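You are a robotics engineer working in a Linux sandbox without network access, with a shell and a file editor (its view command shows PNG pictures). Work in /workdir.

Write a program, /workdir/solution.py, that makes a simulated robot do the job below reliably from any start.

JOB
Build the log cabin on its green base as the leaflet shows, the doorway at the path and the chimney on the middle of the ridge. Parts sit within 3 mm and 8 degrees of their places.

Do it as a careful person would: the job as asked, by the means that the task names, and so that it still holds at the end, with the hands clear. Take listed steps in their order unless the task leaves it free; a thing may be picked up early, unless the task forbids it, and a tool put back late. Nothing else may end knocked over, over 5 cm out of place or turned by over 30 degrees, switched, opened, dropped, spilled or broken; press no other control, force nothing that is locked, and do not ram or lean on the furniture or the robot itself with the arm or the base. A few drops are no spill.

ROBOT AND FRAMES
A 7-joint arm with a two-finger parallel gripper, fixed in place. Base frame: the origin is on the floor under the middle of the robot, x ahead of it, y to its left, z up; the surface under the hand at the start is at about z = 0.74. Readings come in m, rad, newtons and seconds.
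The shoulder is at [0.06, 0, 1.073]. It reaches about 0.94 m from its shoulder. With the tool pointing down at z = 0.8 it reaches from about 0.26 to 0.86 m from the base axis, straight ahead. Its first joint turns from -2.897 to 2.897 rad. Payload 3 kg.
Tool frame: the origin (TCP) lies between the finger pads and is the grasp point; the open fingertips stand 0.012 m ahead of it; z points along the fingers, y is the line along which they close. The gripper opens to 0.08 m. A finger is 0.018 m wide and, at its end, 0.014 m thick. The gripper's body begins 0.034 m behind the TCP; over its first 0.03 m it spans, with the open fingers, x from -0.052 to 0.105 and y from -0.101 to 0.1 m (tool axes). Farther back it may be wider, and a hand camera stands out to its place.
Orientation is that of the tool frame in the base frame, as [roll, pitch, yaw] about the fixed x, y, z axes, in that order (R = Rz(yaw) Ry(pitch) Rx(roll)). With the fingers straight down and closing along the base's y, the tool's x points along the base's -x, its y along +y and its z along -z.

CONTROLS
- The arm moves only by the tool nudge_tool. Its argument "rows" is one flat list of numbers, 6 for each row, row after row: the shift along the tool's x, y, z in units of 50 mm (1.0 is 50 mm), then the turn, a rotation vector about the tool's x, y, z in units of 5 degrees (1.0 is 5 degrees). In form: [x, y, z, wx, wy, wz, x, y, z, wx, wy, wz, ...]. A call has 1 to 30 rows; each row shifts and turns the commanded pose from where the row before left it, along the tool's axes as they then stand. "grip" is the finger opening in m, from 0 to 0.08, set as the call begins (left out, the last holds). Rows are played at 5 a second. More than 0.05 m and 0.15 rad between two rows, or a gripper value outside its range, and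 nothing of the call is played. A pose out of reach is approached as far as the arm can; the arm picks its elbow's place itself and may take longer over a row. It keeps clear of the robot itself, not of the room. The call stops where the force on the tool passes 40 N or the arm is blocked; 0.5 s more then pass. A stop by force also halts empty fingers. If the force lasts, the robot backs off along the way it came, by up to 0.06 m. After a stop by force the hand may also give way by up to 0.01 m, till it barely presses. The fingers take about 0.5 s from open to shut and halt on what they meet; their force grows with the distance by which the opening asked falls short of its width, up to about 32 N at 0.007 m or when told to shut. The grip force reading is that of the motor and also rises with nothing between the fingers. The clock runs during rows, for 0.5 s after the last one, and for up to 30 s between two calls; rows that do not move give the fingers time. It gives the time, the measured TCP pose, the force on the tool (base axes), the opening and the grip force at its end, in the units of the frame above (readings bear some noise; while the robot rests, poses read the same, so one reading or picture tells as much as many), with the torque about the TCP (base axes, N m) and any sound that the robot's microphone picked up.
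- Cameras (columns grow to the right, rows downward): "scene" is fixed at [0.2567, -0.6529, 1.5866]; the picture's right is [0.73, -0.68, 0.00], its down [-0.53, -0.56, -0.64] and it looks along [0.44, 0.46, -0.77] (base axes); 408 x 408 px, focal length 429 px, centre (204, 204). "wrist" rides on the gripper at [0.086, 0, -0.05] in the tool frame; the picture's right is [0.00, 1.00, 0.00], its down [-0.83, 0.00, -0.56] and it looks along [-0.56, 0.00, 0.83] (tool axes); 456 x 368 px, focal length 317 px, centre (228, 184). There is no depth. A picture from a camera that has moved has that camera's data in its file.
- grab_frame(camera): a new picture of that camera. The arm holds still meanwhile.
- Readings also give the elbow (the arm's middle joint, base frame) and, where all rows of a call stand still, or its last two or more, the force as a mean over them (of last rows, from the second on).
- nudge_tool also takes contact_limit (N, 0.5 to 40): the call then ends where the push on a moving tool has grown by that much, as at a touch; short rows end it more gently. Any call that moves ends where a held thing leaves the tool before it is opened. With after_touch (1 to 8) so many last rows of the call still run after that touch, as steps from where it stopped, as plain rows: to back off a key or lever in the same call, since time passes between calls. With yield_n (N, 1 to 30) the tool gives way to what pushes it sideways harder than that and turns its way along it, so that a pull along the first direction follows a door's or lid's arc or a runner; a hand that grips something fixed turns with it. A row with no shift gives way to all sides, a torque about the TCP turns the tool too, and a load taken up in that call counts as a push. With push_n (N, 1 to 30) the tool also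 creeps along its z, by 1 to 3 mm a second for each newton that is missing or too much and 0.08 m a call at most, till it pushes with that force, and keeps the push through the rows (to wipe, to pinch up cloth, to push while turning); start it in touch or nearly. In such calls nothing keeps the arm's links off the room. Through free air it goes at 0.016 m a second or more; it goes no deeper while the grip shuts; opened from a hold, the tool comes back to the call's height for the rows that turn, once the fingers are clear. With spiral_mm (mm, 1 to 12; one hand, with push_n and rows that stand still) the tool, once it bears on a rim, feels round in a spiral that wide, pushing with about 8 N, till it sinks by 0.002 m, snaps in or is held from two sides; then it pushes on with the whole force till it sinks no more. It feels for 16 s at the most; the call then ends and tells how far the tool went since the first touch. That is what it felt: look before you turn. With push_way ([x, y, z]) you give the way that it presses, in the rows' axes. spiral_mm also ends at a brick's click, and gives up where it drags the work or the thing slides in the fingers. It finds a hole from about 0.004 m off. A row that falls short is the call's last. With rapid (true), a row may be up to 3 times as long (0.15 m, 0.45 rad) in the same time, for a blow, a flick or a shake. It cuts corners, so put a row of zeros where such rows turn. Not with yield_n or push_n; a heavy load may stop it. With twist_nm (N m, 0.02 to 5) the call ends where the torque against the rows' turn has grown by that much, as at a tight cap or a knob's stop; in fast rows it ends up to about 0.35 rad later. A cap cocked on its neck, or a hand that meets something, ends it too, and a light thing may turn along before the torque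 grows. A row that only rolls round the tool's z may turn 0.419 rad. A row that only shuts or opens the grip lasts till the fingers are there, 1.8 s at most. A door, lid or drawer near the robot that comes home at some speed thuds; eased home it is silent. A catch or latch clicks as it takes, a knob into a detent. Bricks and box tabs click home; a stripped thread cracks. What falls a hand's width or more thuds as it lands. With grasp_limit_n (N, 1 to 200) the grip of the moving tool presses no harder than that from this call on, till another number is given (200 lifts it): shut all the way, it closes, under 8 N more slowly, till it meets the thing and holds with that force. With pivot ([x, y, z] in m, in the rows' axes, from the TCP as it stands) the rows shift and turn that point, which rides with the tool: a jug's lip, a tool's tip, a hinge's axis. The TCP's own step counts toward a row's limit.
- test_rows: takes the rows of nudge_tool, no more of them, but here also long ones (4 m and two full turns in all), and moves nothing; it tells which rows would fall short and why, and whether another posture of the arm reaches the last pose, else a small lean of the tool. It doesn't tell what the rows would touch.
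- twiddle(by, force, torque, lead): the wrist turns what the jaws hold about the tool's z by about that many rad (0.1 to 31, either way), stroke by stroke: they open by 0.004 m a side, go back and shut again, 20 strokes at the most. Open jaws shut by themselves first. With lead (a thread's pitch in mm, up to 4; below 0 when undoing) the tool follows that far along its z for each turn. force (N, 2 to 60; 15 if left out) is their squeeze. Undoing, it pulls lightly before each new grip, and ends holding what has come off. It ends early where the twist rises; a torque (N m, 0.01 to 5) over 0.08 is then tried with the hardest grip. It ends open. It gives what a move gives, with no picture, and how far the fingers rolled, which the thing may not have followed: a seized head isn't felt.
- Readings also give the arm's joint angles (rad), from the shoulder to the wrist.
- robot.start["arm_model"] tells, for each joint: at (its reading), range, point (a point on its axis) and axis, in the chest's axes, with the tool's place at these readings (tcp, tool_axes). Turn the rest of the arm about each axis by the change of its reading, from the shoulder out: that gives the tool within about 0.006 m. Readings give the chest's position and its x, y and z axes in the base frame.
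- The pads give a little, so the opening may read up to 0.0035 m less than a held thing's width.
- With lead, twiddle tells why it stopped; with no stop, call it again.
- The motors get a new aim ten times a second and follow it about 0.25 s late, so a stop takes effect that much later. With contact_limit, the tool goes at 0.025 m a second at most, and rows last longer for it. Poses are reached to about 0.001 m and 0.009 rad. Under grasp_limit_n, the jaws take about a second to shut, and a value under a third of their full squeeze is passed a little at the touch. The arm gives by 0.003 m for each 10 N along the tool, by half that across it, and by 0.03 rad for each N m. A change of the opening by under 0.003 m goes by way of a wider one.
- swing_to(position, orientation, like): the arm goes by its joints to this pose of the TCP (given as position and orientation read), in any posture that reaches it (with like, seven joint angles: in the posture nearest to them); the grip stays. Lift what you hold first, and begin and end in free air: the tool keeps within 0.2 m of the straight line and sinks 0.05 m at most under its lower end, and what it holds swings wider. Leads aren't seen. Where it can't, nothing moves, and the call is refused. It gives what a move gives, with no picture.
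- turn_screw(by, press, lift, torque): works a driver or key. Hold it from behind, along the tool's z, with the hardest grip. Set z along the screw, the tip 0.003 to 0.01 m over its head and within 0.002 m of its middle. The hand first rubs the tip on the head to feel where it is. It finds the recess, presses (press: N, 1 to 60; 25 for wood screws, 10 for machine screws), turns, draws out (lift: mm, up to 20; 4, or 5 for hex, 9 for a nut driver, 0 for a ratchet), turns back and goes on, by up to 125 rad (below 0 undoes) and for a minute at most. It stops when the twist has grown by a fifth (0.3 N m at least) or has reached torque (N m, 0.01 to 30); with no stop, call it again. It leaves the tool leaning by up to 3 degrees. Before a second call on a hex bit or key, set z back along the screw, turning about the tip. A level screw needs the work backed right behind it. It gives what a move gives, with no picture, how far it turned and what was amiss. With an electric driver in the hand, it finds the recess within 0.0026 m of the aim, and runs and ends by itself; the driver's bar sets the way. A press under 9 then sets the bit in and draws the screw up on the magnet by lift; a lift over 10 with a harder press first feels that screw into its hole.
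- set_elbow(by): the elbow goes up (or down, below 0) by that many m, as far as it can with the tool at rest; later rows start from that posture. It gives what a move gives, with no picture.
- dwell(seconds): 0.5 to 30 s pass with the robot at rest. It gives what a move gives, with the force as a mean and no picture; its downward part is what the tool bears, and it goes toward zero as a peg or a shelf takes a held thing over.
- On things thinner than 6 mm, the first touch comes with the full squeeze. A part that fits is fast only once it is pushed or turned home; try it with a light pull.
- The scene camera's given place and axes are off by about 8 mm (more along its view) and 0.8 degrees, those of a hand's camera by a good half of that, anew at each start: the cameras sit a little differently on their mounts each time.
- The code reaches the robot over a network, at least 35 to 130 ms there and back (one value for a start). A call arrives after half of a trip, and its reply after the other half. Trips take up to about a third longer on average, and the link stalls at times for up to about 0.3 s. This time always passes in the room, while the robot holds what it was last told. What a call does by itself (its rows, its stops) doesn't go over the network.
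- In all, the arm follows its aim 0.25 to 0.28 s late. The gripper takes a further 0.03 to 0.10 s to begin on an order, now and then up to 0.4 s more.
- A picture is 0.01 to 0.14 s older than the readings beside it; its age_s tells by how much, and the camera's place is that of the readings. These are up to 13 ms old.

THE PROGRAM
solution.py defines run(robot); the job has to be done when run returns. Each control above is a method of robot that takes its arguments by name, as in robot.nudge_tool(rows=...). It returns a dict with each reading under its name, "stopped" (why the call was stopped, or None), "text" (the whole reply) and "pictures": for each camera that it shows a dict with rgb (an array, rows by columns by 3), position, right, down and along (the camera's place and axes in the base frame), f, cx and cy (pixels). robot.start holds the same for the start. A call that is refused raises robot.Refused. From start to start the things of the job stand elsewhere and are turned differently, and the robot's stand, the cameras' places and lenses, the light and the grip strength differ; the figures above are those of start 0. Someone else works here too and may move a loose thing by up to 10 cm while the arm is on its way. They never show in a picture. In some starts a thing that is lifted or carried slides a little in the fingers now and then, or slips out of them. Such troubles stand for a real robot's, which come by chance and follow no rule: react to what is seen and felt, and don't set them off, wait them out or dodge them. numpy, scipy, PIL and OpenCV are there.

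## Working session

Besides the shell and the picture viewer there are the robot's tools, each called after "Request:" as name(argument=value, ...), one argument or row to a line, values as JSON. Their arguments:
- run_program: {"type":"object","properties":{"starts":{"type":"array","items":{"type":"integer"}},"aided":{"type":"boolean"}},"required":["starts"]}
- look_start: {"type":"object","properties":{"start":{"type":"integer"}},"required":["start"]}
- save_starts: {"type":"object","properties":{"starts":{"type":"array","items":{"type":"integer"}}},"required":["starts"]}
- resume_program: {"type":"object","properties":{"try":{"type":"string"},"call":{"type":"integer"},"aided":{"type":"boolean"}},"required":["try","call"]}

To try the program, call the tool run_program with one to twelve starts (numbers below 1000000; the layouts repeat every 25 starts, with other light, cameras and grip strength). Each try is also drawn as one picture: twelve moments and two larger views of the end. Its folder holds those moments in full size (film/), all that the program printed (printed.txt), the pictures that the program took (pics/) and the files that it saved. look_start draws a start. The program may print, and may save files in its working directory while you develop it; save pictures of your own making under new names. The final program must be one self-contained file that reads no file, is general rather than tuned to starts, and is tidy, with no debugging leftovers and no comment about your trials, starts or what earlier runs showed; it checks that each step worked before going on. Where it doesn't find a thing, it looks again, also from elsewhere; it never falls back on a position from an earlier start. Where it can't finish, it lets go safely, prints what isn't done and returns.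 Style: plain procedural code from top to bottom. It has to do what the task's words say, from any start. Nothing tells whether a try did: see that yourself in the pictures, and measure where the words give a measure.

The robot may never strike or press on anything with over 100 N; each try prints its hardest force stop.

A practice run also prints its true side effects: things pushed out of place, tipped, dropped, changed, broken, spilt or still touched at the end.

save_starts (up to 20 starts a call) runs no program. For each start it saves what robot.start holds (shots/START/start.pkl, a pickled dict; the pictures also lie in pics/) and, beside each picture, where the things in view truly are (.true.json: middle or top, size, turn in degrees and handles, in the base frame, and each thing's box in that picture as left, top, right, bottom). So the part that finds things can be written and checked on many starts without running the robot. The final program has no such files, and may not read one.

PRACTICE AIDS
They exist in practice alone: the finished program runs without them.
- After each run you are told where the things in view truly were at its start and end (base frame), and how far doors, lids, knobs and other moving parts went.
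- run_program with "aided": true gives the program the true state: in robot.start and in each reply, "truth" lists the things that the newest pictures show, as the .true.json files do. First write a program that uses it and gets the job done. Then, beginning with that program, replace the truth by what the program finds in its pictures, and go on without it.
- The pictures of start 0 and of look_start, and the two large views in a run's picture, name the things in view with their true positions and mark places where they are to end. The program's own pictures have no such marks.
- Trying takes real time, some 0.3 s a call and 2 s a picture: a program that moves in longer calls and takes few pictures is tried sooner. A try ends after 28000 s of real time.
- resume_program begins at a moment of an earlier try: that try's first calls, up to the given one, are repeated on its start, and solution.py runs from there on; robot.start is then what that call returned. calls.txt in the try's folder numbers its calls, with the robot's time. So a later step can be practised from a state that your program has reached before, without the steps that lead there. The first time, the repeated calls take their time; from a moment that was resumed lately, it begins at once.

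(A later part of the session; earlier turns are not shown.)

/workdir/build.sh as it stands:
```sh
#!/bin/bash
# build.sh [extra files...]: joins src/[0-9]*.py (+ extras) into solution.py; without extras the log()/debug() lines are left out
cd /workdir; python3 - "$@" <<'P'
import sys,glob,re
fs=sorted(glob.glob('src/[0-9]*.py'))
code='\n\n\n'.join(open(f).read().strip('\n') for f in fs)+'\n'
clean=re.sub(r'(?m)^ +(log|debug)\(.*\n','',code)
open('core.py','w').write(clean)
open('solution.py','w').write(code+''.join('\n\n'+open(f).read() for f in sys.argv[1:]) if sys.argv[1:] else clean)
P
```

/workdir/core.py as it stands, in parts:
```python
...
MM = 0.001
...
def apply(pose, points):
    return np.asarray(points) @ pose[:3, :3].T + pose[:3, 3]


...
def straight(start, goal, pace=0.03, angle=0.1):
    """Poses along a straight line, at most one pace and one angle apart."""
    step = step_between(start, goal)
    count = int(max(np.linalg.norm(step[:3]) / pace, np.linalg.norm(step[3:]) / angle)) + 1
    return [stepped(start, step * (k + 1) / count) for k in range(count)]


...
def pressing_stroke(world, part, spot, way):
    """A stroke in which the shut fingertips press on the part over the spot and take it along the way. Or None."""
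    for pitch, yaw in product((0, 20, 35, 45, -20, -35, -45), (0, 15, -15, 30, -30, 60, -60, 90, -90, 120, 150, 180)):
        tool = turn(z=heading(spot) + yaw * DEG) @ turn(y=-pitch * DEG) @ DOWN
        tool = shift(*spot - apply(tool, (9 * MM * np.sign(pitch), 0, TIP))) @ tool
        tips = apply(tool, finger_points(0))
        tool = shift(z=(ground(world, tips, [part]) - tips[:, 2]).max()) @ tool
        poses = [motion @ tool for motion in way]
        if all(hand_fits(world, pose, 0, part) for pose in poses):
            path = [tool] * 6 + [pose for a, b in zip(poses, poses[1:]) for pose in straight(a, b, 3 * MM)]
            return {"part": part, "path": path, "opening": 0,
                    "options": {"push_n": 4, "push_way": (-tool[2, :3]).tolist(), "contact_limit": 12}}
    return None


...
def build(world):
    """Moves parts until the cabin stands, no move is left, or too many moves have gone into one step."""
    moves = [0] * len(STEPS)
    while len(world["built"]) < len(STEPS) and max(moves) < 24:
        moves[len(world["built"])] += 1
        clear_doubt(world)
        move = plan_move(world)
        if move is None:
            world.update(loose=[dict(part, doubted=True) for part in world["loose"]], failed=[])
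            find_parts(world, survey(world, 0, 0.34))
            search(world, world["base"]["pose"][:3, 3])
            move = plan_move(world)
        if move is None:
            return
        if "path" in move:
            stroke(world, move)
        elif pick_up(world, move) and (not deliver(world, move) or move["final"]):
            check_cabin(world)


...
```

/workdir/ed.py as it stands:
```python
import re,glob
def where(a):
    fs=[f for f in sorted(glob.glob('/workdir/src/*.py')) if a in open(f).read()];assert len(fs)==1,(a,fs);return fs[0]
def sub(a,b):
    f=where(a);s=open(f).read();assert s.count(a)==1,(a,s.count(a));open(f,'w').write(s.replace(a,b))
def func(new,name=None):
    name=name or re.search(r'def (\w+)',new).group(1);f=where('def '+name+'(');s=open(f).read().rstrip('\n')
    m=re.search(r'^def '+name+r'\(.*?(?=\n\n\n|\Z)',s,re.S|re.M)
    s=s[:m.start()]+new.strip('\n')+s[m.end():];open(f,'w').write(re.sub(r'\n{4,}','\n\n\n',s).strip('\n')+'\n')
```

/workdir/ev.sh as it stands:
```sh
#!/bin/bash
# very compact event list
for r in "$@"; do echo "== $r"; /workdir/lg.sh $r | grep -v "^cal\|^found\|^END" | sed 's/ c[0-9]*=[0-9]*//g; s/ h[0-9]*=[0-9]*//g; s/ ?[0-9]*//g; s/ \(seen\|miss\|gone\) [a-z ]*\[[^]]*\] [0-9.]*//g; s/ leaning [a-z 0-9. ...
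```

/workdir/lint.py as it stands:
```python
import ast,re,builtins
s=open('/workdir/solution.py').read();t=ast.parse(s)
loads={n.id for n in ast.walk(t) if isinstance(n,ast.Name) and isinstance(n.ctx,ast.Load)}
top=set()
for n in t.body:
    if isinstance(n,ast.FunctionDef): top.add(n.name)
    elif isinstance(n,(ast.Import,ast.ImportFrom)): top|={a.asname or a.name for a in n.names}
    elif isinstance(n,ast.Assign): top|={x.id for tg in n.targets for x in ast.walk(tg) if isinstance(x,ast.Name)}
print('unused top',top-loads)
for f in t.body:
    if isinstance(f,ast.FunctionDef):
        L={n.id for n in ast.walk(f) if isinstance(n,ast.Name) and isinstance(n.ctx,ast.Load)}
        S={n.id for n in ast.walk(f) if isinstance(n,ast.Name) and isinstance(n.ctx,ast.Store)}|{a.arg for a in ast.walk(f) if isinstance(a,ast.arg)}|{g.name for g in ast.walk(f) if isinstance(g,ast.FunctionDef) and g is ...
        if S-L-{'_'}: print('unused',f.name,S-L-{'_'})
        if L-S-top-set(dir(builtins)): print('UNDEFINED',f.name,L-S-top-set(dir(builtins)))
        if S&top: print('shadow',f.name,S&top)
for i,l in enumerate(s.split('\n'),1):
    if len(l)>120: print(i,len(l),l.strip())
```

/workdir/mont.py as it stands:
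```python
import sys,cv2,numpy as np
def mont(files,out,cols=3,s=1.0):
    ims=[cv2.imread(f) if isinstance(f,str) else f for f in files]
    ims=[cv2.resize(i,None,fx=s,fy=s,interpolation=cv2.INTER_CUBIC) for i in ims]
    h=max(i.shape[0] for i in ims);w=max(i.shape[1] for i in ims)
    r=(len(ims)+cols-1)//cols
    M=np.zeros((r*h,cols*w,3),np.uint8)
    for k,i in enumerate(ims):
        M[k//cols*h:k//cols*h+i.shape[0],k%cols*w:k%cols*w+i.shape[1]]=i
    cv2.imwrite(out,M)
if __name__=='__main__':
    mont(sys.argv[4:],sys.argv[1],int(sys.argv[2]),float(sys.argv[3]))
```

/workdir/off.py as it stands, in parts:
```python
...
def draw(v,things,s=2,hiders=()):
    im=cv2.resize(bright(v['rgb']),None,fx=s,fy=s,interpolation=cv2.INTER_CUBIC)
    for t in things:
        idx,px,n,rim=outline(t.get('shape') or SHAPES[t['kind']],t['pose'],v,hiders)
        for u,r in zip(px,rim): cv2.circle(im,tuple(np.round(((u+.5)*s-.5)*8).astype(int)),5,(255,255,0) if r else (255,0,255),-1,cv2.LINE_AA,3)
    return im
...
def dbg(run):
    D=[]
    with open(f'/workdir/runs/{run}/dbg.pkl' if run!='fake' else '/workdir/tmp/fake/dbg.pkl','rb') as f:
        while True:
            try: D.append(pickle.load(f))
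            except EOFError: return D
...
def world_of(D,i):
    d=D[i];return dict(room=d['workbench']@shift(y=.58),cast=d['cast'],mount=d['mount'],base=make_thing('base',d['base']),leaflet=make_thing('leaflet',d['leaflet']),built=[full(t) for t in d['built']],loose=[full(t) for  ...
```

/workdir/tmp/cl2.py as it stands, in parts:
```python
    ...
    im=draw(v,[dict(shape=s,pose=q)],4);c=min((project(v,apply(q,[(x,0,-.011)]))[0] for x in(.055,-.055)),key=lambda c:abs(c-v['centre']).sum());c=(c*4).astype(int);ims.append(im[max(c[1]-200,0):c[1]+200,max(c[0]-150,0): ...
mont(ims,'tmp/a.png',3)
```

Request:
run_program(
  starts=[237,238,239,240,241,242,243,244,245,246,247,248],
)

```text
start 237: the program ran to its end; ended at 944 s after 559 calls; force stops 0; side effects: none; picture: runs/057_start237/film.png
truly, at the start (base frame, m): cabin base middle [0.615, 0.417, 0.757], turned -49.0 degrees; side wall log middle [0.257, 0.524, 0.756], turned -169.0 degrees; side wall log middle [0.349, 0.577, 0.759], turned -44.0 degrees; side wall log middle [0.38, 0.61, 0.759], turned -44.0 degrees; side wall log middle [0.411, 0.643, 0.759], turned -44.0 degrees; side wall log middle [0.442, 0.675, 0.759], turned -44.0 degrees; side wall log middle [0.461, 0.722, 0.759], turned -45.0 degrees; door log middle [0.355, 0.305, 0.75], turned 79.0 degrees; end wall log middle [0.597, 0.147, 0.75], turned -44.0 degrees; door log middle [0.479, 0.504, 0.759], turned -44.0 degrees; end wall log middle [0.694, 0.229, 0.759], turned -45.0 degrees; door log middle [0.546, 0.54, 0.759], turned 5.0 degrees; end wall log middle [0.726, 0.261, 0.759], turned -45.0 degrees; door log middle [0.564, 0.594, 0.759], turned -44.0 degrees; end wall log middle [0.758, 0.292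, 0.759], turned -45.0 degrees; cabin gable middle [0.789, 0.324, 0.77], turned -45.0 degrees
truly, at the end (base frame, m): cabin base middle [0.615, 0.417, 0.757], turned -49.0 degrees; side wall log middle [0.652, 0.396, 0.803], turned 41.0 degrees; side wall log middle [0.599, 0.457, 0.803], turned -139.0 degrees; side wall log middle [0.6, 0.457, 0.783], turned -139.0 degrees; side wall log middle [0.652, 0.396, 0.783], turned -139.0 degrees; side wall log middle [0.652, 0.396, 0.822], turned -139.0 degrees; side wall log middle [0.6, 0.456, 0.822], turned -139.0 degrees; door log middle [0.599, 0.349, 0.793], turned -49.0 degrees; end wall log middle [0.572, 0.38, 0.812], turned -49.0 degrees; end wall log middle [0.68, 0.473, 0.793], turned -49.0 degrees; door log middle [0.546, 0.41, 0.774], turned -49.0 degrees; end wall log middle [0.68, 0.473, 0.774], turned -49.0 degrees; door log middle [0.546, 0.41, 0.793], turned -49.0 degrees; end wall log middle [0.679, 0.473, 0.812], turned -49.0 degrees; cabin gable middle [0.68, 0.473, 0.843], turned -49.0 degrees; roof panel middle [0.605, 0.452, 0.853], turned 41.0 degrees
The cabin is built.

start 238: the program ran to its end; ended at 1284 s after 699 calls; force stops 0; side effects: none; picture: runs/057_start238/film.png
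truly, at the start (base frame, m): cabin base middle [0.479, 0.57, 0.757], turned -41.0 degrees; side wall log middle [0.126, 0.543, 0.75], turned -53.0 degrees; side wall log middle [0.204, 0.718, 0.759], turned -45.0 degrees; side wall log middle [0.236, 0.75, 0.759], turned -45.0 degrees; side wall log middle [0.244, 0.806, 0.759], turned -54.0 degrees; side wall log middle [0.3, 0.814, 0.759], turned -45.0 degrees; side wall log middle [0.344, 0.83, 0.759], turned 138.0 degrees; door log middle [0.159, 0.599, 0.75], turned 161.0 degrees; end wall log middle [0.522, 0.344, 0.759], turned -45.0 degrees; door log middle [0.321, 0.634, 0.759], turned 70.0 degrees; end wall log middle [0.554, 0.376, 0.759], turned -45.0 degrees; door log middle [0.376, 0.686, 0.759], turned -45.0 degrees; end wall log middle [0.586, 0.407, 0.759], turned -45.0 degrees; door log middle [0.428, 0.706, 0.759], turned 159.0 degrees; end wall log middle [0.618, 0.439, 0.759], turned -45.0 degrees; cabin gable middle [0.65, 0.47, 0.77], turned -45.0 degrees
truly, at the end (base frame, m): cabin base middle [0.479, 0.57, 0.757], turned -41.0 degrees; side wall log middle [0.519, 0.555, 0.783], turned -131.0 degrees; side wall log middle [0.459, 0.608, 0.783], turned -131.0 degrees; side wall log middle [0.52, 0.555, 0.803], turned -131.0 degrees; side wall log middle [0.46, 0.608, 0.803], turned -131.0 degrees; side wall log middle [0.459, 0.607, 0.822], turned -131.0 degrees; door log middle [0.412, 0.555, 0.774], turned 139.0 degrees; end wall log middle [0.536, 0.635, 0.774], turned -42.0 degrees; door log middle [0.472, 0.502, 0.774], turned -41.0 degrees; end wall log middle [0.536, 0.634, 0.793], turned -41.0 degrees; door log middle [0.473, 0.501, 0.793], turned -41.0 degrees; end wall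 log middle [0.443, 0.527, 0.812], turned -41.0 degrees; door log middle [0.412, 0.554, 0.793], turned 139.0 degrees; end wall log middle [0.536, 0.635, 0.812], turned -41.0 degrees; cabin gable middle [0.536, 0.635, 0.843], turned -41.0 degrees; roof panel middle [0.464, 0.603, 0.853], turned 49.0 degrees
The cabin is built.

start 239: the program ran to its end; ended at 960 s after 551 calls; force stops 0; side effects: none; picture: runs/057_start239/film.png
truly, at the start (base frame, m): cabin base middle [0.668, -0.036, 0.757], turned -87.0 degrees; side wall log middle [0.442, 0.25, 0.75], turned 79.0 degrees; side wall log middle [0.592, 0.259, 0.759], turned -88.0 degrees; side wall log middle [0.637, 0.26, 0.759], turned -88.0 degrees; side wall log middle [0.682, 0.262, 0.759], turned -88.0 degrees; side wall log middle [0.727, 0.263, 0.759], turned -88.0 degrees; side wall log middle [0.772, 0.265, 0.759], turned -88.0 degrees; door log middle [0.555, 0.112, 0.759], turned 27.0 degrees; end wall log middle [0.563, -0.251, 0.759], turned -87.0 degrees; door log middle [0.665, 0.122, 0.759], turned -43.0 degrees; end wall log middle [0.598, -0.253, 0.759], turned -92.0 degrees; door log middle [0.715, 0.093, 0.759], turned 100.0 degrees; end wall log middle [0.653, -0.246, 0.759], turned -87.0 degrees; door log middle [0.787, 0.101, 0.759], turned -3.0 degrees; end wall log middle [0.698, -0.244, 0.759], turned -87.0 degrees; cabin gable middle [0.383, -0.193, 0.762], turned -173.0 degrees
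truly, at the end (base frame, m): cabin base middle [0.668, -0.036, 0.757], turned -87.0 degrees; side wall log middle [0.685, -0.075, 0.803], turned 3.0 degrees; side wall log middle [0.682, 0.005, 0.783], turned -177.0 degrees; side wall log middle [0.685, -0.075, 0.822], turned -177.0 degrees; side wall log middle [0.681, 0.005, 0.803], turned -177.0 degrees; side wall log middle [0.685, -0.075, 0.783], turned -178.0 degrees; side wall log middle [0.681, 0.004, 0.822], turned -177.0 degrees; door log middle [0.614, -0.078, 0.774], turned -88.0 degrees; end wall log middle [0.612, -0.039, 0.812], turned -87.0 degrees; door log middle [0.61, 0.002, 0.774], turned -88.0 degrees; end wall log middle [0.754, -0.032, 0.812], turned -87.0 degrees; door log middle [0.614, -0.078, 0.793], turned 93.0 degrees; end wall log middle [0.754, -0.032, 0.793], turned -87.0 degrees; door log middle [0.61, 0.002, 0.793], turned 92.0 degrees; end wall log middle [0.754, -0.032, 0.774], turned -87.0 degrees; cabin gable middle [0.754, -0.032, 0.843], turned -87.0 degrees
The cabin is built.

start 240: the program ran to its end; ended at 840 s after 469 calls; force stops 0; side effects: none; picture: runs/057_start240/film.png
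truly, at the start (base frame, m): cabin base middle [0.567, -0.022, 0.757], turned 90.0 degrees; side wall log middle [0.464, 0.244, 0.75], turned 82.0 degrees; side wall log middle [0.552, 0.263, 0.759], turned -90.0 degrees; side wall log middle [0.597, 0.263, 0.759], turned -90.0 degrees; side wall log middle [0.642, 0.263, 0.759], turned -90.0 degrees; side wall log middle [0.688, 0.301, 0.759], turned 84.0 degrees; side wall log middle [0.796, 0.303, 0.755], turned -45.0 degrees; door log middle [0.527, 0.119, 0.759], turned -90.0 degrees; end wall log middle [0.471, -0.158, 0.757], turned 171.0 degrees; door log middle [0.575, 0.137, 0.759], turned 119.0 degrees; end wall log middle [0.553, -0.229, 0.759], turned -90.0 degrees; door log middle [0.651, 0.119, 0.759], turned -90.0 degrees; end wall log middle [0.598, -0.229, 0.759], turned -90.0 degrees; door log middle [0.678, 0.175, 0.759], turned -91.0 degrees; end wall log middle [0.643, -0.229, 0.759], turned -90.0 degrees; cabin gable middle [0.688, -0.229, 0.77], turned -90.0 degrees
truly, at the end (base frame, m): cabin base middle [0.567, -0.022, 0.757], turned 90.0 degrees; side wall log middle [0.552, 0.019, 0.822], turned 1.0 degrees; side wall log middle [0.553, -0.062, 0.803], turned -179.0 degrees; side wall log middle [0.552, 0.018, 0.803], turned -180.0 degrees; side wall log middle [0.553, -0.062, 0.783], turned -180.0 degrees; side wall log middle [0.552, 0.018, 0.783], turned 1.0 degrees; side wall log middle [0.553, -0.061, 0.822], turned 1.0 degrees; door log middle [0.624, -0.062, 0.774], turned -90.0 degrees; end wall log middle [0.481, -0.022, 0.812], turned -90.0 degrees; door log middle [0.624, -0.061, 0.793], turned 90.0 degrees; end wall log middle [0.481, -0.022, 0.774], turned -89.0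 degrees; door log middle [0.623, 0.019, 0.774], turned -90.0 degrees; end wall log middle [0.481, -0.022, 0.793], turned -89.0 degrees; door log middle [0.623, 0.019, 0.793], turned -90.0 degrees; end wall log middle [0.623, -0.021, 0.812], turned -90.0 degrees; cabin gable middle [0.481, -0.022, 0.843], turned -89.0 degrees
The cabin is built.

start 241: the program ran to its end; ended at 1324 s after 716 calls; force stops 1, the hardest at 40 N; side effects: none; picture: runs/057_start241/film.png
truly, at the start (base frame, m): cabin base middle [0.692, 0.019, 0.757], turned -94.0 degrees; side wall log middle [0.496, 0.349, 0.756], turned 29.0 degrees; side wall log middle [0.602, 0.313, 0.759], turned -90.0 degrees; side wall log middle [0.647, 0.313, 0.759], turned -90.0 degrees; side wall log middle [0.692, 0.313, 0.759], turned -90.0 degrees; side wall log middle [0.737, 0.313, 0.759], turned -90.0 degrees; side wall log middle [0.837, 0.404, 0.747], turned -63.0 degrees; door log middle [0.588, 0.183, 0.759], turned -25.0 degrees; end wall log middle [0.491, -0.147, 0.75], turned -101.0 degrees; door log middle [0.639, 0.169, 0.759], turned -90.0 degrees; end wall log middle [0.589, -0.192, 0.759], turned 67.0 degrees; door log middle [0.747, 0.183, 0.759], turned -22.0 degrees; end wall log middle [0.648, -0.179, 0.759], turned -90.0 degrees; door log middle [0.803, 0.159, 0.759], turned 68.0 degrees; end wall log middle [0.693, -0.179, 0.759], turned -90.0 degrees; cabin gable middle [0.739, -0.166, 0.77], turned -86.0 degrees
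truly, at the end (base frame, m): cabin base middle [0.692, 0.019, 0.757], turned -94.0 degrees; side wall log middle [0.704, -0.022, 0.783], turned -4.0 degrees; side wall log middle [0.709, 0.058, 0.803], turned 176.0 degrees; side wall log middle [0.704, -0.022, 0.822], turned 176.0 degrees; side wall log middle [0.71, 0.058, 0.783], turned 176.0 degrees; side wall log middle [0.704, -0.022, 0.803], turned 176.0 degrees; door log middle [0.633, -0.017, 0.793], turned -94.0 degrees; end wall log middle [0.778, 0.013, 0.793], turned -94.0 degrees; door log middle [0.639, 0.063, 0.774], turned -94.0 degrees; end wall log middle [0.777, 0.013, 0.774], turned 86.0 degrees; door log middle [0.633, -0.017, 0.774], turned -94.0 degrees; end wall log middle [0.636, 0.023, 0.812], turned -94.0 degrees; door log middle [0.639, 0.062, 0.793], turned 86.0 degrees; end wall log middle [0.777, 0.012, 0.812], turned -94.0 degrees; cabin gable middle [0.777, 0.012, 0.843], turned -94.0 degrees; roof panel middle [0.71, 0.051, 0.853], turned -4.0 degrees
The cabin is built.

start 242: the program ran to its end; ended at 893 s after 505 calls; force stops 0; side effects: none; picture: runs/057_start242/film.png
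truly, at the start (base frame, m): cabin base middle [0.534, 0.485, 0.757], turned -45.0 degrees; side wall log middle [0.253, 0.602, 0.759], turned -50.0 degrees; side wall log middle [0.275, 0.655, 0.759], turned -47.0 degrees; side wall log middle [0.308, 0.686, 0.759], turned -47.0 degrees; side wall log middle [0.34, 0.717, 0.759], turned -47.0 degrees; side wall log middle [0.373, 0.747, 0.759], turned -47.0 degrees; side wall log middle [0.406, 0.778, 0.759], turned -47.0 degrees; end wall log middle [0.589, 0.241, 0.759], turned -32.0 degrees; door log middle [0.385, 0.532, 0.759], turned 61.0 degrees; end wall log middle [0.59, 0.316, 0.759], turned -37.0 degrees; door log middle [0.447, 0.631, 0.759], turned 6.0 degrees; end wall log middle [0.655, 0.332, 0.759], turned -45.0 degrees; door log middle [0.526, 0.655, 0.759], turned -150.0 degrees; end wall log middle [0.687, 0.363, 0.759], turned -45.0 degrees; cabin gable middle [0.448, 0.224, 0.762], turned -45.0 degrees; roof panel middle [0.78, 0.273, 0.76], turned 45.0 degrees
truly, at the end (base frame, m): cabin base middle [0.534, 0.485, 0.757], turned -45.0 degrees; side wall log middle [0.573, 0.467, 0.783], turned -135.0 degrees; side wall log middle [0.573, 0.466, 0.803], turned -135.0 degrees; side wall log middle [0.517, 0.524, 0.783], turned -135.0 degrees; side wall log middle [0.516, 0.523, 0.803], turned -135.0 degrees; side wall log middle [0.573, 0.467, 0.822], turned -135.0 degrees; side wall log middle [0.516, 0.523, 0.822], turned -135.0 degrees; door log middle [0.466, 0.473, 0.774], turned 135.0 degrees; end wall log middle [0.595, 0.545, 0.793], turned -45.0 degrees; door log middle [0.523, 0.417, 0.793], turned -45.0 degrees; end wall log middle [0.495, 0.445, 0.812], turned -45.0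 degrees; door log middle [0.523, 0.417, 0.774], turned -45.0 degrees; end wall log middle [0.595, 0.545, 0.774], turned -45.0 degrees; door log middle [0.466, 0.473, 0.793], turned -45.0 degrees; end wall log middle [0.595, 0.545, 0.812], turned -45.0 degrees; cabin gable middle [0.595, 0.546, 0.843], turned -45.0 degrees
The cabin is built.

start 243: the program ran to its end; ended at 882 s after 501 calls; force stops 0; side effects: none; picture: runs/057_start243/film.png
truly, at the start (base frame, m): cabin base middle [0.565, 0.445, 0.757], turned -47.0 degrees; side wall log middle [0.272, 0.595, 0.759], turned -46.0 degrees; side wall log middle [0.304, 0.626, 0.759], turned -46.0 degrees; side wall log middle [0.336, 0.657, 0.759], turned -46.0 degrees; side wall log middle [0.369, 0.689, 0.759], turned -46.0 degrees; side wall log middle [0.401, 0.72, 0.759], turned -46.0 degrees; side wall log middle [0.434, 0.751, 0.759], turned -46.0 degrees; door log middle [0.336, 0.405, 0.75], turned -122.0 degrees; end wall log middle [0.6, 0.211, 0.75], turned -46.0 degrees; door log middle [0.426, 0.522, 0.759], turned 141.0 degrees; end wall log middle [0.659, 0.264, 0.759], turned -45.0 degrees; door log middle [0.492, 0.598, 0.759], turned -117.0 degrees; end wall log middle [0.69, 0.296, 0.759], turned -45.0 degrees; door log middle [0.527, 0.664, 0.759], turned -30.0 degrees; end wall log middle [0.722, 0.328, 0.759], turned -45.0 degrees; cabin gable middle [0.647, 0.227, 0.77], turned 140.0 degrees
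truly, at the end (base frame, m): cabin base middle [0.565, 0.445, 0.757], turned -47.0 degrees; side wall log middle [0.548, 0.484, 0.783], turned -136.0 degrees; side wall log middle [0.548, 0.484, 0.803], turned -136.0 degrees; side wall log middle [0.604, 0.426, 0.783], turned -136.0 degrees; side wall log middle [0.604, 0.426, 0.803], turned -137.0 degrees; side wall log middle [0.604, 0.426, 0.822], turned -137.0 degrees; side wall log middle [0.549, 0.484, 0.822], turned -137.0 degrees; door log middle [0.552, 0.377, 0.793], turned 134.0 degrees; end wall log middle [0.524, 0.406, 0.812], turned -47.0 degrees; door log middle [0.497, 0.435, 0.774], turned 134.0 degrees; end wall log middle [0.628, 0.503, 0.812], turned 133.0 degrees; door log middle [0.552, 0.377, 0.774], turned 133.0 degrees; end wall log middle [0.627, 0.504, 0.793], turned -46.0 degrees; door log middle [0.497, 0.435, 0.793], turned -47.0 degrees; end wall log middle [0.628, 0.503, 0.774], turned -47.0 degrees; cabin gable middle [0.629, 0.503, 0.843], turned 133.0 degrees
The cabin is built.

start 244: the program ran to its end; ended at 919 s after 518 calls; force stops 0; side effects: none; picture: runs/057_start244/film.png
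truly, at the start (base frame, m): cabin base middle [0.569, 0.444, 0.757], turned -44.0 degrees; side wall log middle [0.238, 0.562, 0.756], turned 100.0 degrees; side wall log middle [0.311, 0.612, 0.759], turned -45.0 degrees; side wall log middle [0.346, 0.659, 0.759], turned 133.0 degrees; side wall log middle [0.374, 0.676, 0.759], turned -45.0 degrees; side wall log middle [0.406, 0.707, 0.759], turned -45.0 degrees; side wall log middle [0.487, 0.781, 0.755], turned 13.0 degrees; door log middle [0.395, 0.492, 0.759], turned -45.0 degrees; end wall log middle [0.615, 0.231, 0.759], turned 136.0 degrees; door log middle [0.433, 0.57, 0.759], turned 27.0 degrees; end wall log middle [0.659, 0.264, 0.759], turned -45.0 degrees; door log middle [0.482, 0.547, 0.759], turned 27.0 degrees; end wall log middle [0.69, 0.296, 0.759], turned -45.0 degrees; door log middle [0.537, 0.646, 0.759], turned 128.0 degrees; end wall log middle [0.722, 0.328, 0.759], turned -45.0 degrees; cabin gable middle [0.494, 0.189, 0.762], turned -152.0 degrees
truly, at the end (base frame, m): cabin base middle [0.569, 0.444, 0.757], turned -44.0 degrees; side wall log middle [0.55, 0.482, 0.783], turned 45.0 degrees; side wall log middle [0.608, 0.426, 0.783], turned -135.0 degrees; side wall log middle [0.608, 0.427, 0.822], turned 46.0 degrees; side wall log middle [0.55, 0.483, 0.822], turned -134.0 degrees; side wall log middle [0.607, 0.427, 0.803], turned -134.0 degrees; side wall log middle [0.55, 0.483, 0.803], turned 46.0 degrees; door log middle [0.558, 0.376, 0.793], turned -44.0 degrees; end wall log middle [0.629, 0.505, 0.774], turned 136.0 degrees; door log middle [0.557, 0.376, 0.774], turned -45.0 degrees; end wall log middle [0.628, 0.506, 0.812], turned -44.0 degrees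; door log middle [0.501, 0.432, 0.774], turned -44.0 degrees; end wall log middle [0.629, 0.505, 0.793], turned -44.0 degrees; door log middle [0.5, 0.432, 0.793], turned 135.0 degrees; end wall log middle [0.529, 0.404, 0.812], turned -44.0 degrees; cabin gable middle [0.628, 0.506, 0.843], turned -44.0 degrees
The cabin is built.

start 245: the program ran to its end; ended at 897 s after 503 calls; force stops 0; side effects: none; picture: runs/057_start245/film.png
truly, at the start (base frame, m): cabin base middle [0.656, -0.033, 0.757], turned -91.0 degrees; side wall log middle [0.48, 0.255, 0.754], turned 49.0 degrees; side wall log middle [0.593, 0.28, 0.759], turned -92.0 degrees; side wall log middle [0.638, 0.279, 0.759], turned -92.0 degrees; side wall log middle [0.683, 0.277, 0.759], turned -92.0 degrees; side wall log middle [0.728, 0.275, 0.759], turned -92.0 degrees; side wall log middle [0.773, 0.274, 0.759], turned -92.0 degrees; door log middle [0.535, 0.126, 0.759], turned 102.0 degrees; end wall log middle [0.557, -0.229, 0.759], turned -90.0 degrees; door log middle [0.597, 0.128, 0.759], turned -61.0 degrees; end wall log middle [0.602, -0.229, 0.759], turned -90.0 degrees; door log middle [0.716, 0.082, 0.747], turned -2.0 degrees; end wall log middle [0.647, -0.229, 0.759], turned -90.0 degrees; door log middle [0.767, 0.15, 0.759], turned 122.0 degrees; end wall log middle [0.692, -0.229, 0.759], turned -90.0 degrees; cabin gable middle [0.767, -0.194, 0.77], turned -51.0 degrees
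truly, at the end (base frame, m): cabin base middle [0.656, -0.033, 0.757], turned -91.0 degrees; side wall log middle [0.673, 0.007, 0.783], turned 178.0 degrees; side wall log middle [0.672, 0.007, 0.803], turned 178.0 degrees; side wall log middle [0.671, -0.073, 0.803], turned 178.0 degrees; side wall log middle [0.672, 0.007, 0.822], turned 178.0 degrees; door log middle [0.601, 0.008, 0.774], turned 88.0 degrees; end wall log middle [0.601, -0.031, 0.812], turned -91.0 degrees; door log middle [0.599, -0.071, 0.774], turned -91.0 degrees; end wall log middle [0.743, -0.036, 0.793], turned -92.0 degrees; door log middle [0.601, 0.009, 0.793], turned -91.0 degrees; end wall log middle [0.743, -0.035, 0.812], turned -91.0 degrees; door log middle [0.599, -0.072, 0.793], turned 88.0 degrees; end wall log middle [0.742, -0.035, 0.774], turned -92.0 degrees; cabin gable middle [0.601, -0.031, 0.843], turned 88.0 degrees; roof panel middle [0.672, 0.0, 0.853], turned -2.0 degrees; cabin gable middle [0.742, -0.036, 0.843], turned 88.0 degrees
The cabin is built.

start 246: the program ran to its end; ended at 944 s after 535 calls; force stops 0; side effects: none; picture: runs/057_start246/film.png
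truly, at the start (base frame, m): cabin base middle [0.684, 0.013, 0.757], turned -89.0 degrees; side wall log middle [0.603, 0.313, 0.759], turned -90.0 degrees; side wall log middle [0.648, 0.313, 0.759], turned -90.0 degrees; side wall log middle [0.693, 0.313, 0.759], turned -90.0 degrees; side wall log middle [0.738, 0.313, 0.759], turned -90.0 degrees; side wall log middle [0.804, 0.34, 0.759], turned -112.0 degrees; door log middle [0.547, 0.164, 0.759], turned -161.0 degrees; end wall log middle [0.519, -0.188, 0.756], turned 47.0 degrees; door log middle [0.621, 0.176, 0.759], turned -151.0 degrees; end wall log middle [0.602, -0.179, 0.759], turned -90.0 degrees; door log middle [0.701, 0.169, 0.759], turned -90.0 degrees; end wall log middle [0.647, -0.179, 0.759], turned -90.0 degrees; door log middle [0.772, 0.138, 0.756], turned 102.0 degrees; end wall log middle [0.692, -0.179, 0.759], turned -90.0 degrees; cabin gable middle [0.737, -0.179, 0.77], turned -90.0 degrees; roof panel middle [0.694, -0.309, 0.76], turned 0.0 degrees
truly, at the end (base frame, m): cabin base middle [0.683, 0.013, 0.757], turned -88.0 degrees; side wall log middle [0.698, 0.054, 0.803], turned 1.0 degrees; side wall log middle [0.699, -0.026, 0.822], turned -179.0 degrees; side wall log middle [0.698, 0.054, 0.783], turned -179.0 degrees; side wall log middle [0.7, -0.026, 0.783], turned -179.0 degrees; side wall log middle [0.7, -0.026, 0.803], turned -179.0 degrees; side wall log middle [0.697, 0.054, 0.822], turned -179.0 degrees; door log middle [0.626, 0.052, 0.774], turned 91.0 degrees; end wall log middle [0.627, 0.012, 0.812], turned 91.0 degrees; door log middle [0.629, -0.028, 0.793], turned 91.0 degrees; end wall log middle [0.769, 0.015, 0.774], turned -89.0 degrees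; door log middle [0.628, -0.028, 0.774], turned -89.0 degrees; end wall log middle [0.77, 0.015, 0.793], turned -89.0 degrees; door log middle [0.627, 0.052, 0.793], turned -89.0 degrees; end wall log middle [0.769, 0.016, 0.812], turned -89.0 degrees; cabin gable middle [0.769, 0.016, 0.843], turned -89.0 degrees
The cabin is built.

start 247: the program ran to its end; ended at 885 s after 489 calls; force stops 0; side effects: none; picture: runs/057_start247/film.png
truly, at the start (base frame, m): cabin base middle [0.692, -0.038, 0.757], turned -89.0 degrees; side wall log middle [0.386, 0.209, 0.75], turned 86.0 degrees; side wall log middle [0.604, 0.247, 0.759], turned -90.0 degrees; side wall log middle [0.649, 0.247, 0.759], turned -90.0 degrees; side wall log middle [0.694, 0.247, 0.759], turned -90.0 degrees; side wall log middle [0.739, 0.246, 0.759], turned -90.0 degrees; side wall log middle [0.784, 0.246, 0.759], turned -90.0 degrees; door log middle [0.539, 0.115, 0.759], turned -130.0 degrees; end wall log middle [0.51, -0.21, 0.756], turned 163.0 degrees; door log middle [0.624, 0.097, 0.759], turned 130.0 degrees; end wall log middle [0.602, -0.229, 0.759], turned -90.0 degrees; door log middle [0.718, 0.108, 0.759], turned 21.0 degrees; end wall log middle [0.647, -0.229, 0.759], turned -90.0 degrees; door log middle [0.781, 0.107, 0.759], turned 168.0 degrees; end wall log middle [0.692, -0.229, 0.759], turned -90.0 degrees; cabin gable middle [0.737, -0.229, 0.77], turned -90.0 degrees
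truly, at the end (base frame, m): cabin base middle [0.692, -0.038, 0.757], turned -89.0 degrees; side wall log middle [0.708, -0.079, 0.822], turned 2.0 degrees; side wall log middle [0.707, 0.002, 0.803], turned -178.0 degrees; side wall log middle [0.707, 0.002, 0.783], turned -179.0 degrees; side wall log middle [0.709, -0.078, 0.783], turned -179.0 degrees; side wall log middle [0.709, -0.078, 0.803], turned -178.0 degrees; side wall log middle [0.706, 0.001, 0.822], turned -178.0 degrees; door log middle [0.635, 0.0, 0.774], turned 92.0 degrees; end wall log middle [0.779, -0.036, 0.793], turned -89.0 degrees; door log middle [0.638, -0.08, 0.774], turned 92.0 degrees; end wall log middle [0.636, -0.041, 0.812], turned -88.0 degrees; door log middle [0.638, -0.08, 0.793], turned -89.0 degrees; end wall log middle [0.779, -0.036, 0.774], turned -88.0 degrees; door log middle [0.636, 0.0, 0.793], turned 92.0 degrees; end wall log middle [0.778, -0.037, 0.812], turned -88.0 degrees; cabin gable middle [0.778, -0.037, 0.843], turned -89.0 degrees
The cabin is built.

start 248: the program ran to its end; ended at 767 s after 455 calls; force stops 0; side effects: none; picture: runs/057_start248/film.png
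truly, at the start (base frame, m): cabin base middle [0.659, -0.134, 0.757], turned -90.0 degrees; side wall log middle [0.49, 0.144, 0.755], turned 163.0 degrees; side wall log middle [0.607, 0.175, 0.759], turned -84.0 degrees; side wall log middle [0.652, 0.18, 0.759], turned -84.0 degrees; side wall log middle [0.697, 0.184, 0.759], turned -84.0 degrees; side wall log middle [0.742, 0.188, 0.759], turned -84.0 degrees; side wall log middle [0.791, 0.2, 0.759], turned -74.0 degrees; door log middle [0.478, -0.034, 0.75], turned -131.0 degrees; end wall log middle [0.5, -0.326, 0.75], turned 105.0 degrees; door log middle [0.647, 0.035, 0.759], turned 86.0 degrees; end wall log middle [0.602, -0.329, 0.759], turned -90.0 degrees; door log middle [0.678, -0.023, 0.75], turned -7.0 degrees; end wall log middle [0.647, -0.329, 0.759], turned -90.0 degrees; door log middle [0.805, 0.034, 0.759], turned 147.0 degrees; end wall log middle [0.692, -0.329, 0.759], turned -90.0 degrees; cabin gable middle [0.737, -0.329, 0.77], turned -90.0 degrees
truly, at the end (base frame, m): cabin base middle [0.659, -0.134, 0.757], turned -90.0 degrees; side wall log middle [0.673, -0.175, 0.822], turned -180.0 degrees; side wall log middle [0.674, -0.094, 0.783], turned -180.0 degrees; side wall log middle [0.674, -0.094, 0.803], turned -180.0 degrees; side wall log middle [0.674, -0.174, 0.783], turned -180.0 degrees; side wall log middle [0.674, -0.174, 0.803], turned 180.0 degrees; side wall log middle [0.673, -0.095, 0.822], turned -180.0 degrees; door log middle [0.603, -0.174, 0.774], turned -90.0 degrees; end wall log middle [0.603, -0.134, 0.812], turned -90.0 degrees; door log middle [0.603, -0.094, 0.774], turned 90.0 degrees; end wall log middle [0.745, -0.134, 0.793], turned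 -90.0 degrees; door log middle [0.603, -0.174, 0.793], turned -90.0 degrees; end wall log middle [0.745, -0.134, 0.774], turned -90.0 degrees; door log middle [0.603, -0.094, 0.793], turned 90.0 degrees; end wall log middle [0.745, -0.134, 0.812], turned -90.0 degrees; cabin gable middle [0.744, -0.134, 0.843], turned -90.0 degrees
The cabin is built.
```

```bash
cd /workdir && grep -v '^~\|search$' runs/057_start241/log.txt | grep -B7 -A6 FORCE | sed 's/es on the row.*//; s/(the readings.*one//' | cut -c1-190; echo; N=1100 ./ev.sh 057_start241 057_start238
```

```text
   seen side log [808.6 453.4 748.3] 0.85
13 side log t 615.1 from [808.6 453.4 748.3] [0. 1. 0.] stroke [-110. 50. 0.] [0.52 0.25 -0.82]
   61 close [0.5 -0.1 -0.8 0.2 -0.1 0.] 0.83
   stroke [0.6 -1.2 -7.5] [3.3, 0.6, 3.8] 
   seen side log [791. 471.5 748.3] 0.87
13 side log t 650.4 from [791. 471.5 748.3] [0. 1. 0.01] stroke [-110. 30. 0.] [0.41 0.4 -0.82]
   64 close [0.8 -0.1 -1.6 0.3 -0.2 -0.1] 0.78
   FORCE 669.5 stopped in row 21: the force on the tool passed its limit at 40 N  [0.8, -0.4, 2.2] [776.5 473.7 769.7]
   stroke [84.5 -3.7 -0.5] [0.8, -0.4, 2.2] stopped in row 21: the force on the tool passed its limit at
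   seen side log [782.4 481.2 748.] 0.86
13 side log t 678.8 from [782.4 481.2 748.] [0. 1. 0.] stroke [-110. 20. 0.] [0.41 0.4 -0.82]
   67 close [-0.2 0.2 -1.1 0.1 -0.2 -0.] 0.7
   stroke [53.6 -0.5 -7.8] [2.6, 0.1, 4.0] 
   seen side log [762. 497. 748.] 0.85

== 057_start241
13s t533 (837,404) up-0.0,1.0*: stroke [2.1 0.2 -15.1] [4.8, -0.7, 6.0];13s t575 (822,434) up-0.0,1.0*: stroke [25.1 0.5 -15.3] [0.3, 1.2, 0.9] stopped in row 16: the force on the tool changed by as much;13s t615 (808,453) up0.0,1.0*: stroke [0.6 -1.2 -7.5] [3.3, 0.6, 3.8];13s t650 (791,471) up0.0,1.0*: FORCE 669.5 stopped in row 21: the force on the tool passed its limit at 40 N (the readings are from after the stop); t;13s t678 (782,481) up0.0,1.0*: stroke [53.6 -0.5 -7.8] [2.6, 0.1, 4.0];13s t710 (762,497) up0.0,1.0*: stroke [0.6 -1.1 -7.1] [1.4, -1.8, 2.9];13s t747 (681,504)*:(1/90);13s t754 (680,504) up-0.0,1.0*: aside(1/8) S0.0;13s t796 (430,374) up0.0,1.0*: aside S-0.8 unwound [-0.6 -0.4 0.5 2.3 0.2 1.2 -0.2];13s t862 (430,372) up1.0,0.0*: aside S-0.5;16r t1017 (694,-309): S-0.3(2/1)(2/0) WRONG [15, 16];15r t1066 (709,49) up0.0,-0.5*: aside S0.0;18c t1236 (490,-393) up0.0,1.0*: aside S0.4;

== 057_start238
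8s t373 (235,749):(3/90) blocked [0.9 1.4 -50.4 -0.3 0.1 -0.] [-0.1, 0.1, -0.1];12s t529 (299,813)*: aside(1/8) S0.0;12s t572 (81,598):   DROPPED 591.3 [362. 589.1 911.3] 0.0;12s t602 (343,829)*: aside(6/16) S0.9;13s t681 (236,615) up0.0,1.0*: aside S-0.8;13s t721 (153,527) up0.0,1.0*: aside S0.5;13s t770 (153,527) up1.0,0.0*: aside   DROPPED 790.3 [98. 545.1 938.8] 0.0004;13s t803 (160,577) up0.0,1.0*: aside S0.5 unwound [0.2 -0.4 0.7 2.2 0.3 1.2 -0.1];13s t863 (124,554) up1.0,-0.0*: aside S-1.1;15g t975 (681,502)*: aside(1/8) S1.1;17r t1092 (800,207)*: aside   DROPPED 1112.3 [637.9 379. 830.] 0.0001;18c t1186 (563,134):(3/0) DROPPED 1209.0 [488.6 582.4 949.9] 0.0001;
```

```bash
cd /workdir && grep -v '^~\|search$' runs/057_start241/log.txt | grep -A2 '^13.*stroke' | cut -c1-150 | head -8; python3 - <<'E'
from off import *
D=dbg('057_start241');ims=[]
for i in (55,56,59,62,65,68):
    w=world_of(D,i);im=draw(D[i]['view'],w['boards']+([D[i]['part']] if D[i]['part'] else []),1);cv2.putText(im,f"{i} {D[i]['tag']}",(3,14),0,.5,(0,0,255),1);ims.append(im)
mont(ims,'tmp/a.png',3,.9)
print([(apply(b['pose'],b['shape']['corners'])[:,:2]/MM).round()[[0,1,4,5]].tolist() for b in w['boards']])
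E
```

```text
13 side log t 533.9 from [837.9 404.4 747.9] [-0. 1. 0.] stroke [-90. 100. -0.] [0.65 0.27 -0.71]
   55 close [0.5 0.4 -1.4 0.1 0.1 0.1] 0.76
   stroke [2.1 0.2 -15.1] [4.8, -0.7, 6.0] 
--
13 side log t 575.6 from [822.8 434.1 748.1] [-0. 1. -0.] stroke [-100. 70. 0.] [0.64 0.29 -0.71]
   58 close [0.8 0.2 -1. -0.1 0.1 0.] 0.77
   stroke [25.1 0.5 -15.3] [0.3, 1.2, 0.9] stopped in row 16: the force on the tool changed by as much 
--
[[[536.0, -444.0], [536.0, -106.0], [804.0, -444.0], [804.0, -106.0]], [[538.0, 136.0], [537.0, 414.0], [806.0, 136.0], [805.0, 414.0]]]
```

View /workdir/tmp/a.png

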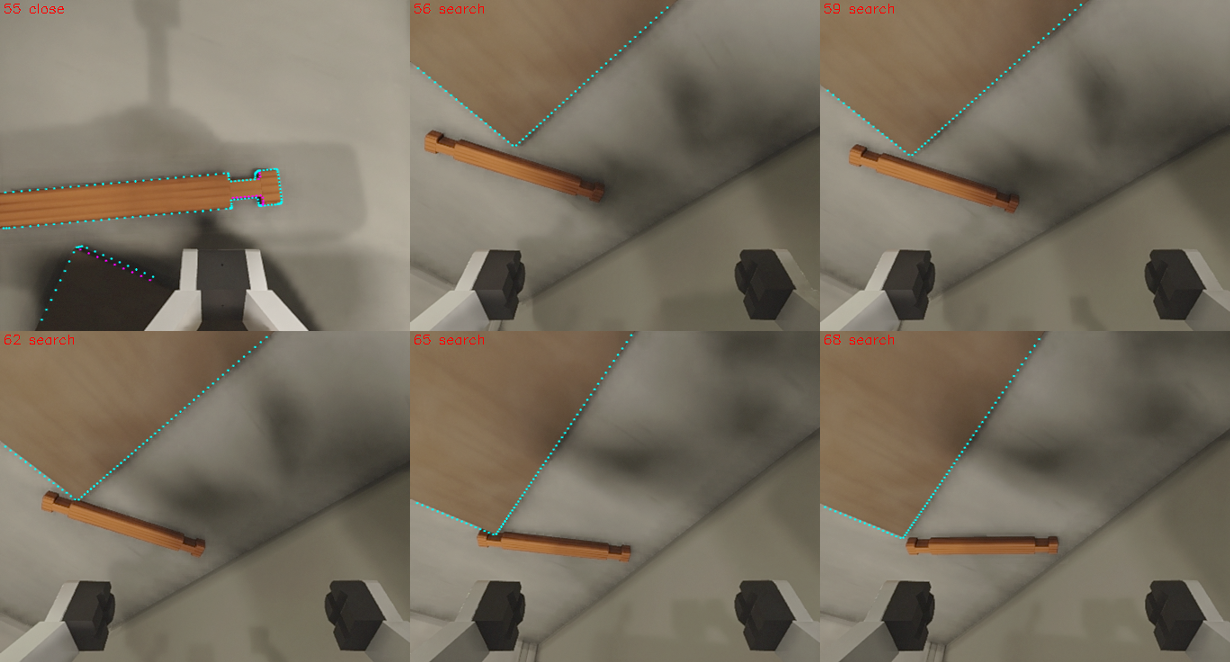

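```bash
cd /workdir && python3 - <<'E'
from ed import *
sub("for pose in straight(a, b, 3 * MM)]\n            return","for pose in straight(a, b, 2 * MM)]\n            return")
sub("max(moves) < 24","max(moves) < 36")
E
./build.sh && python3 lint.py; ./build.sh x_dbg.py; rm -rf tmp/src_058; cp -r src tmp/src_058
```

```text
unused top {'run'}
UNDEFINED run {'refusal'}
```

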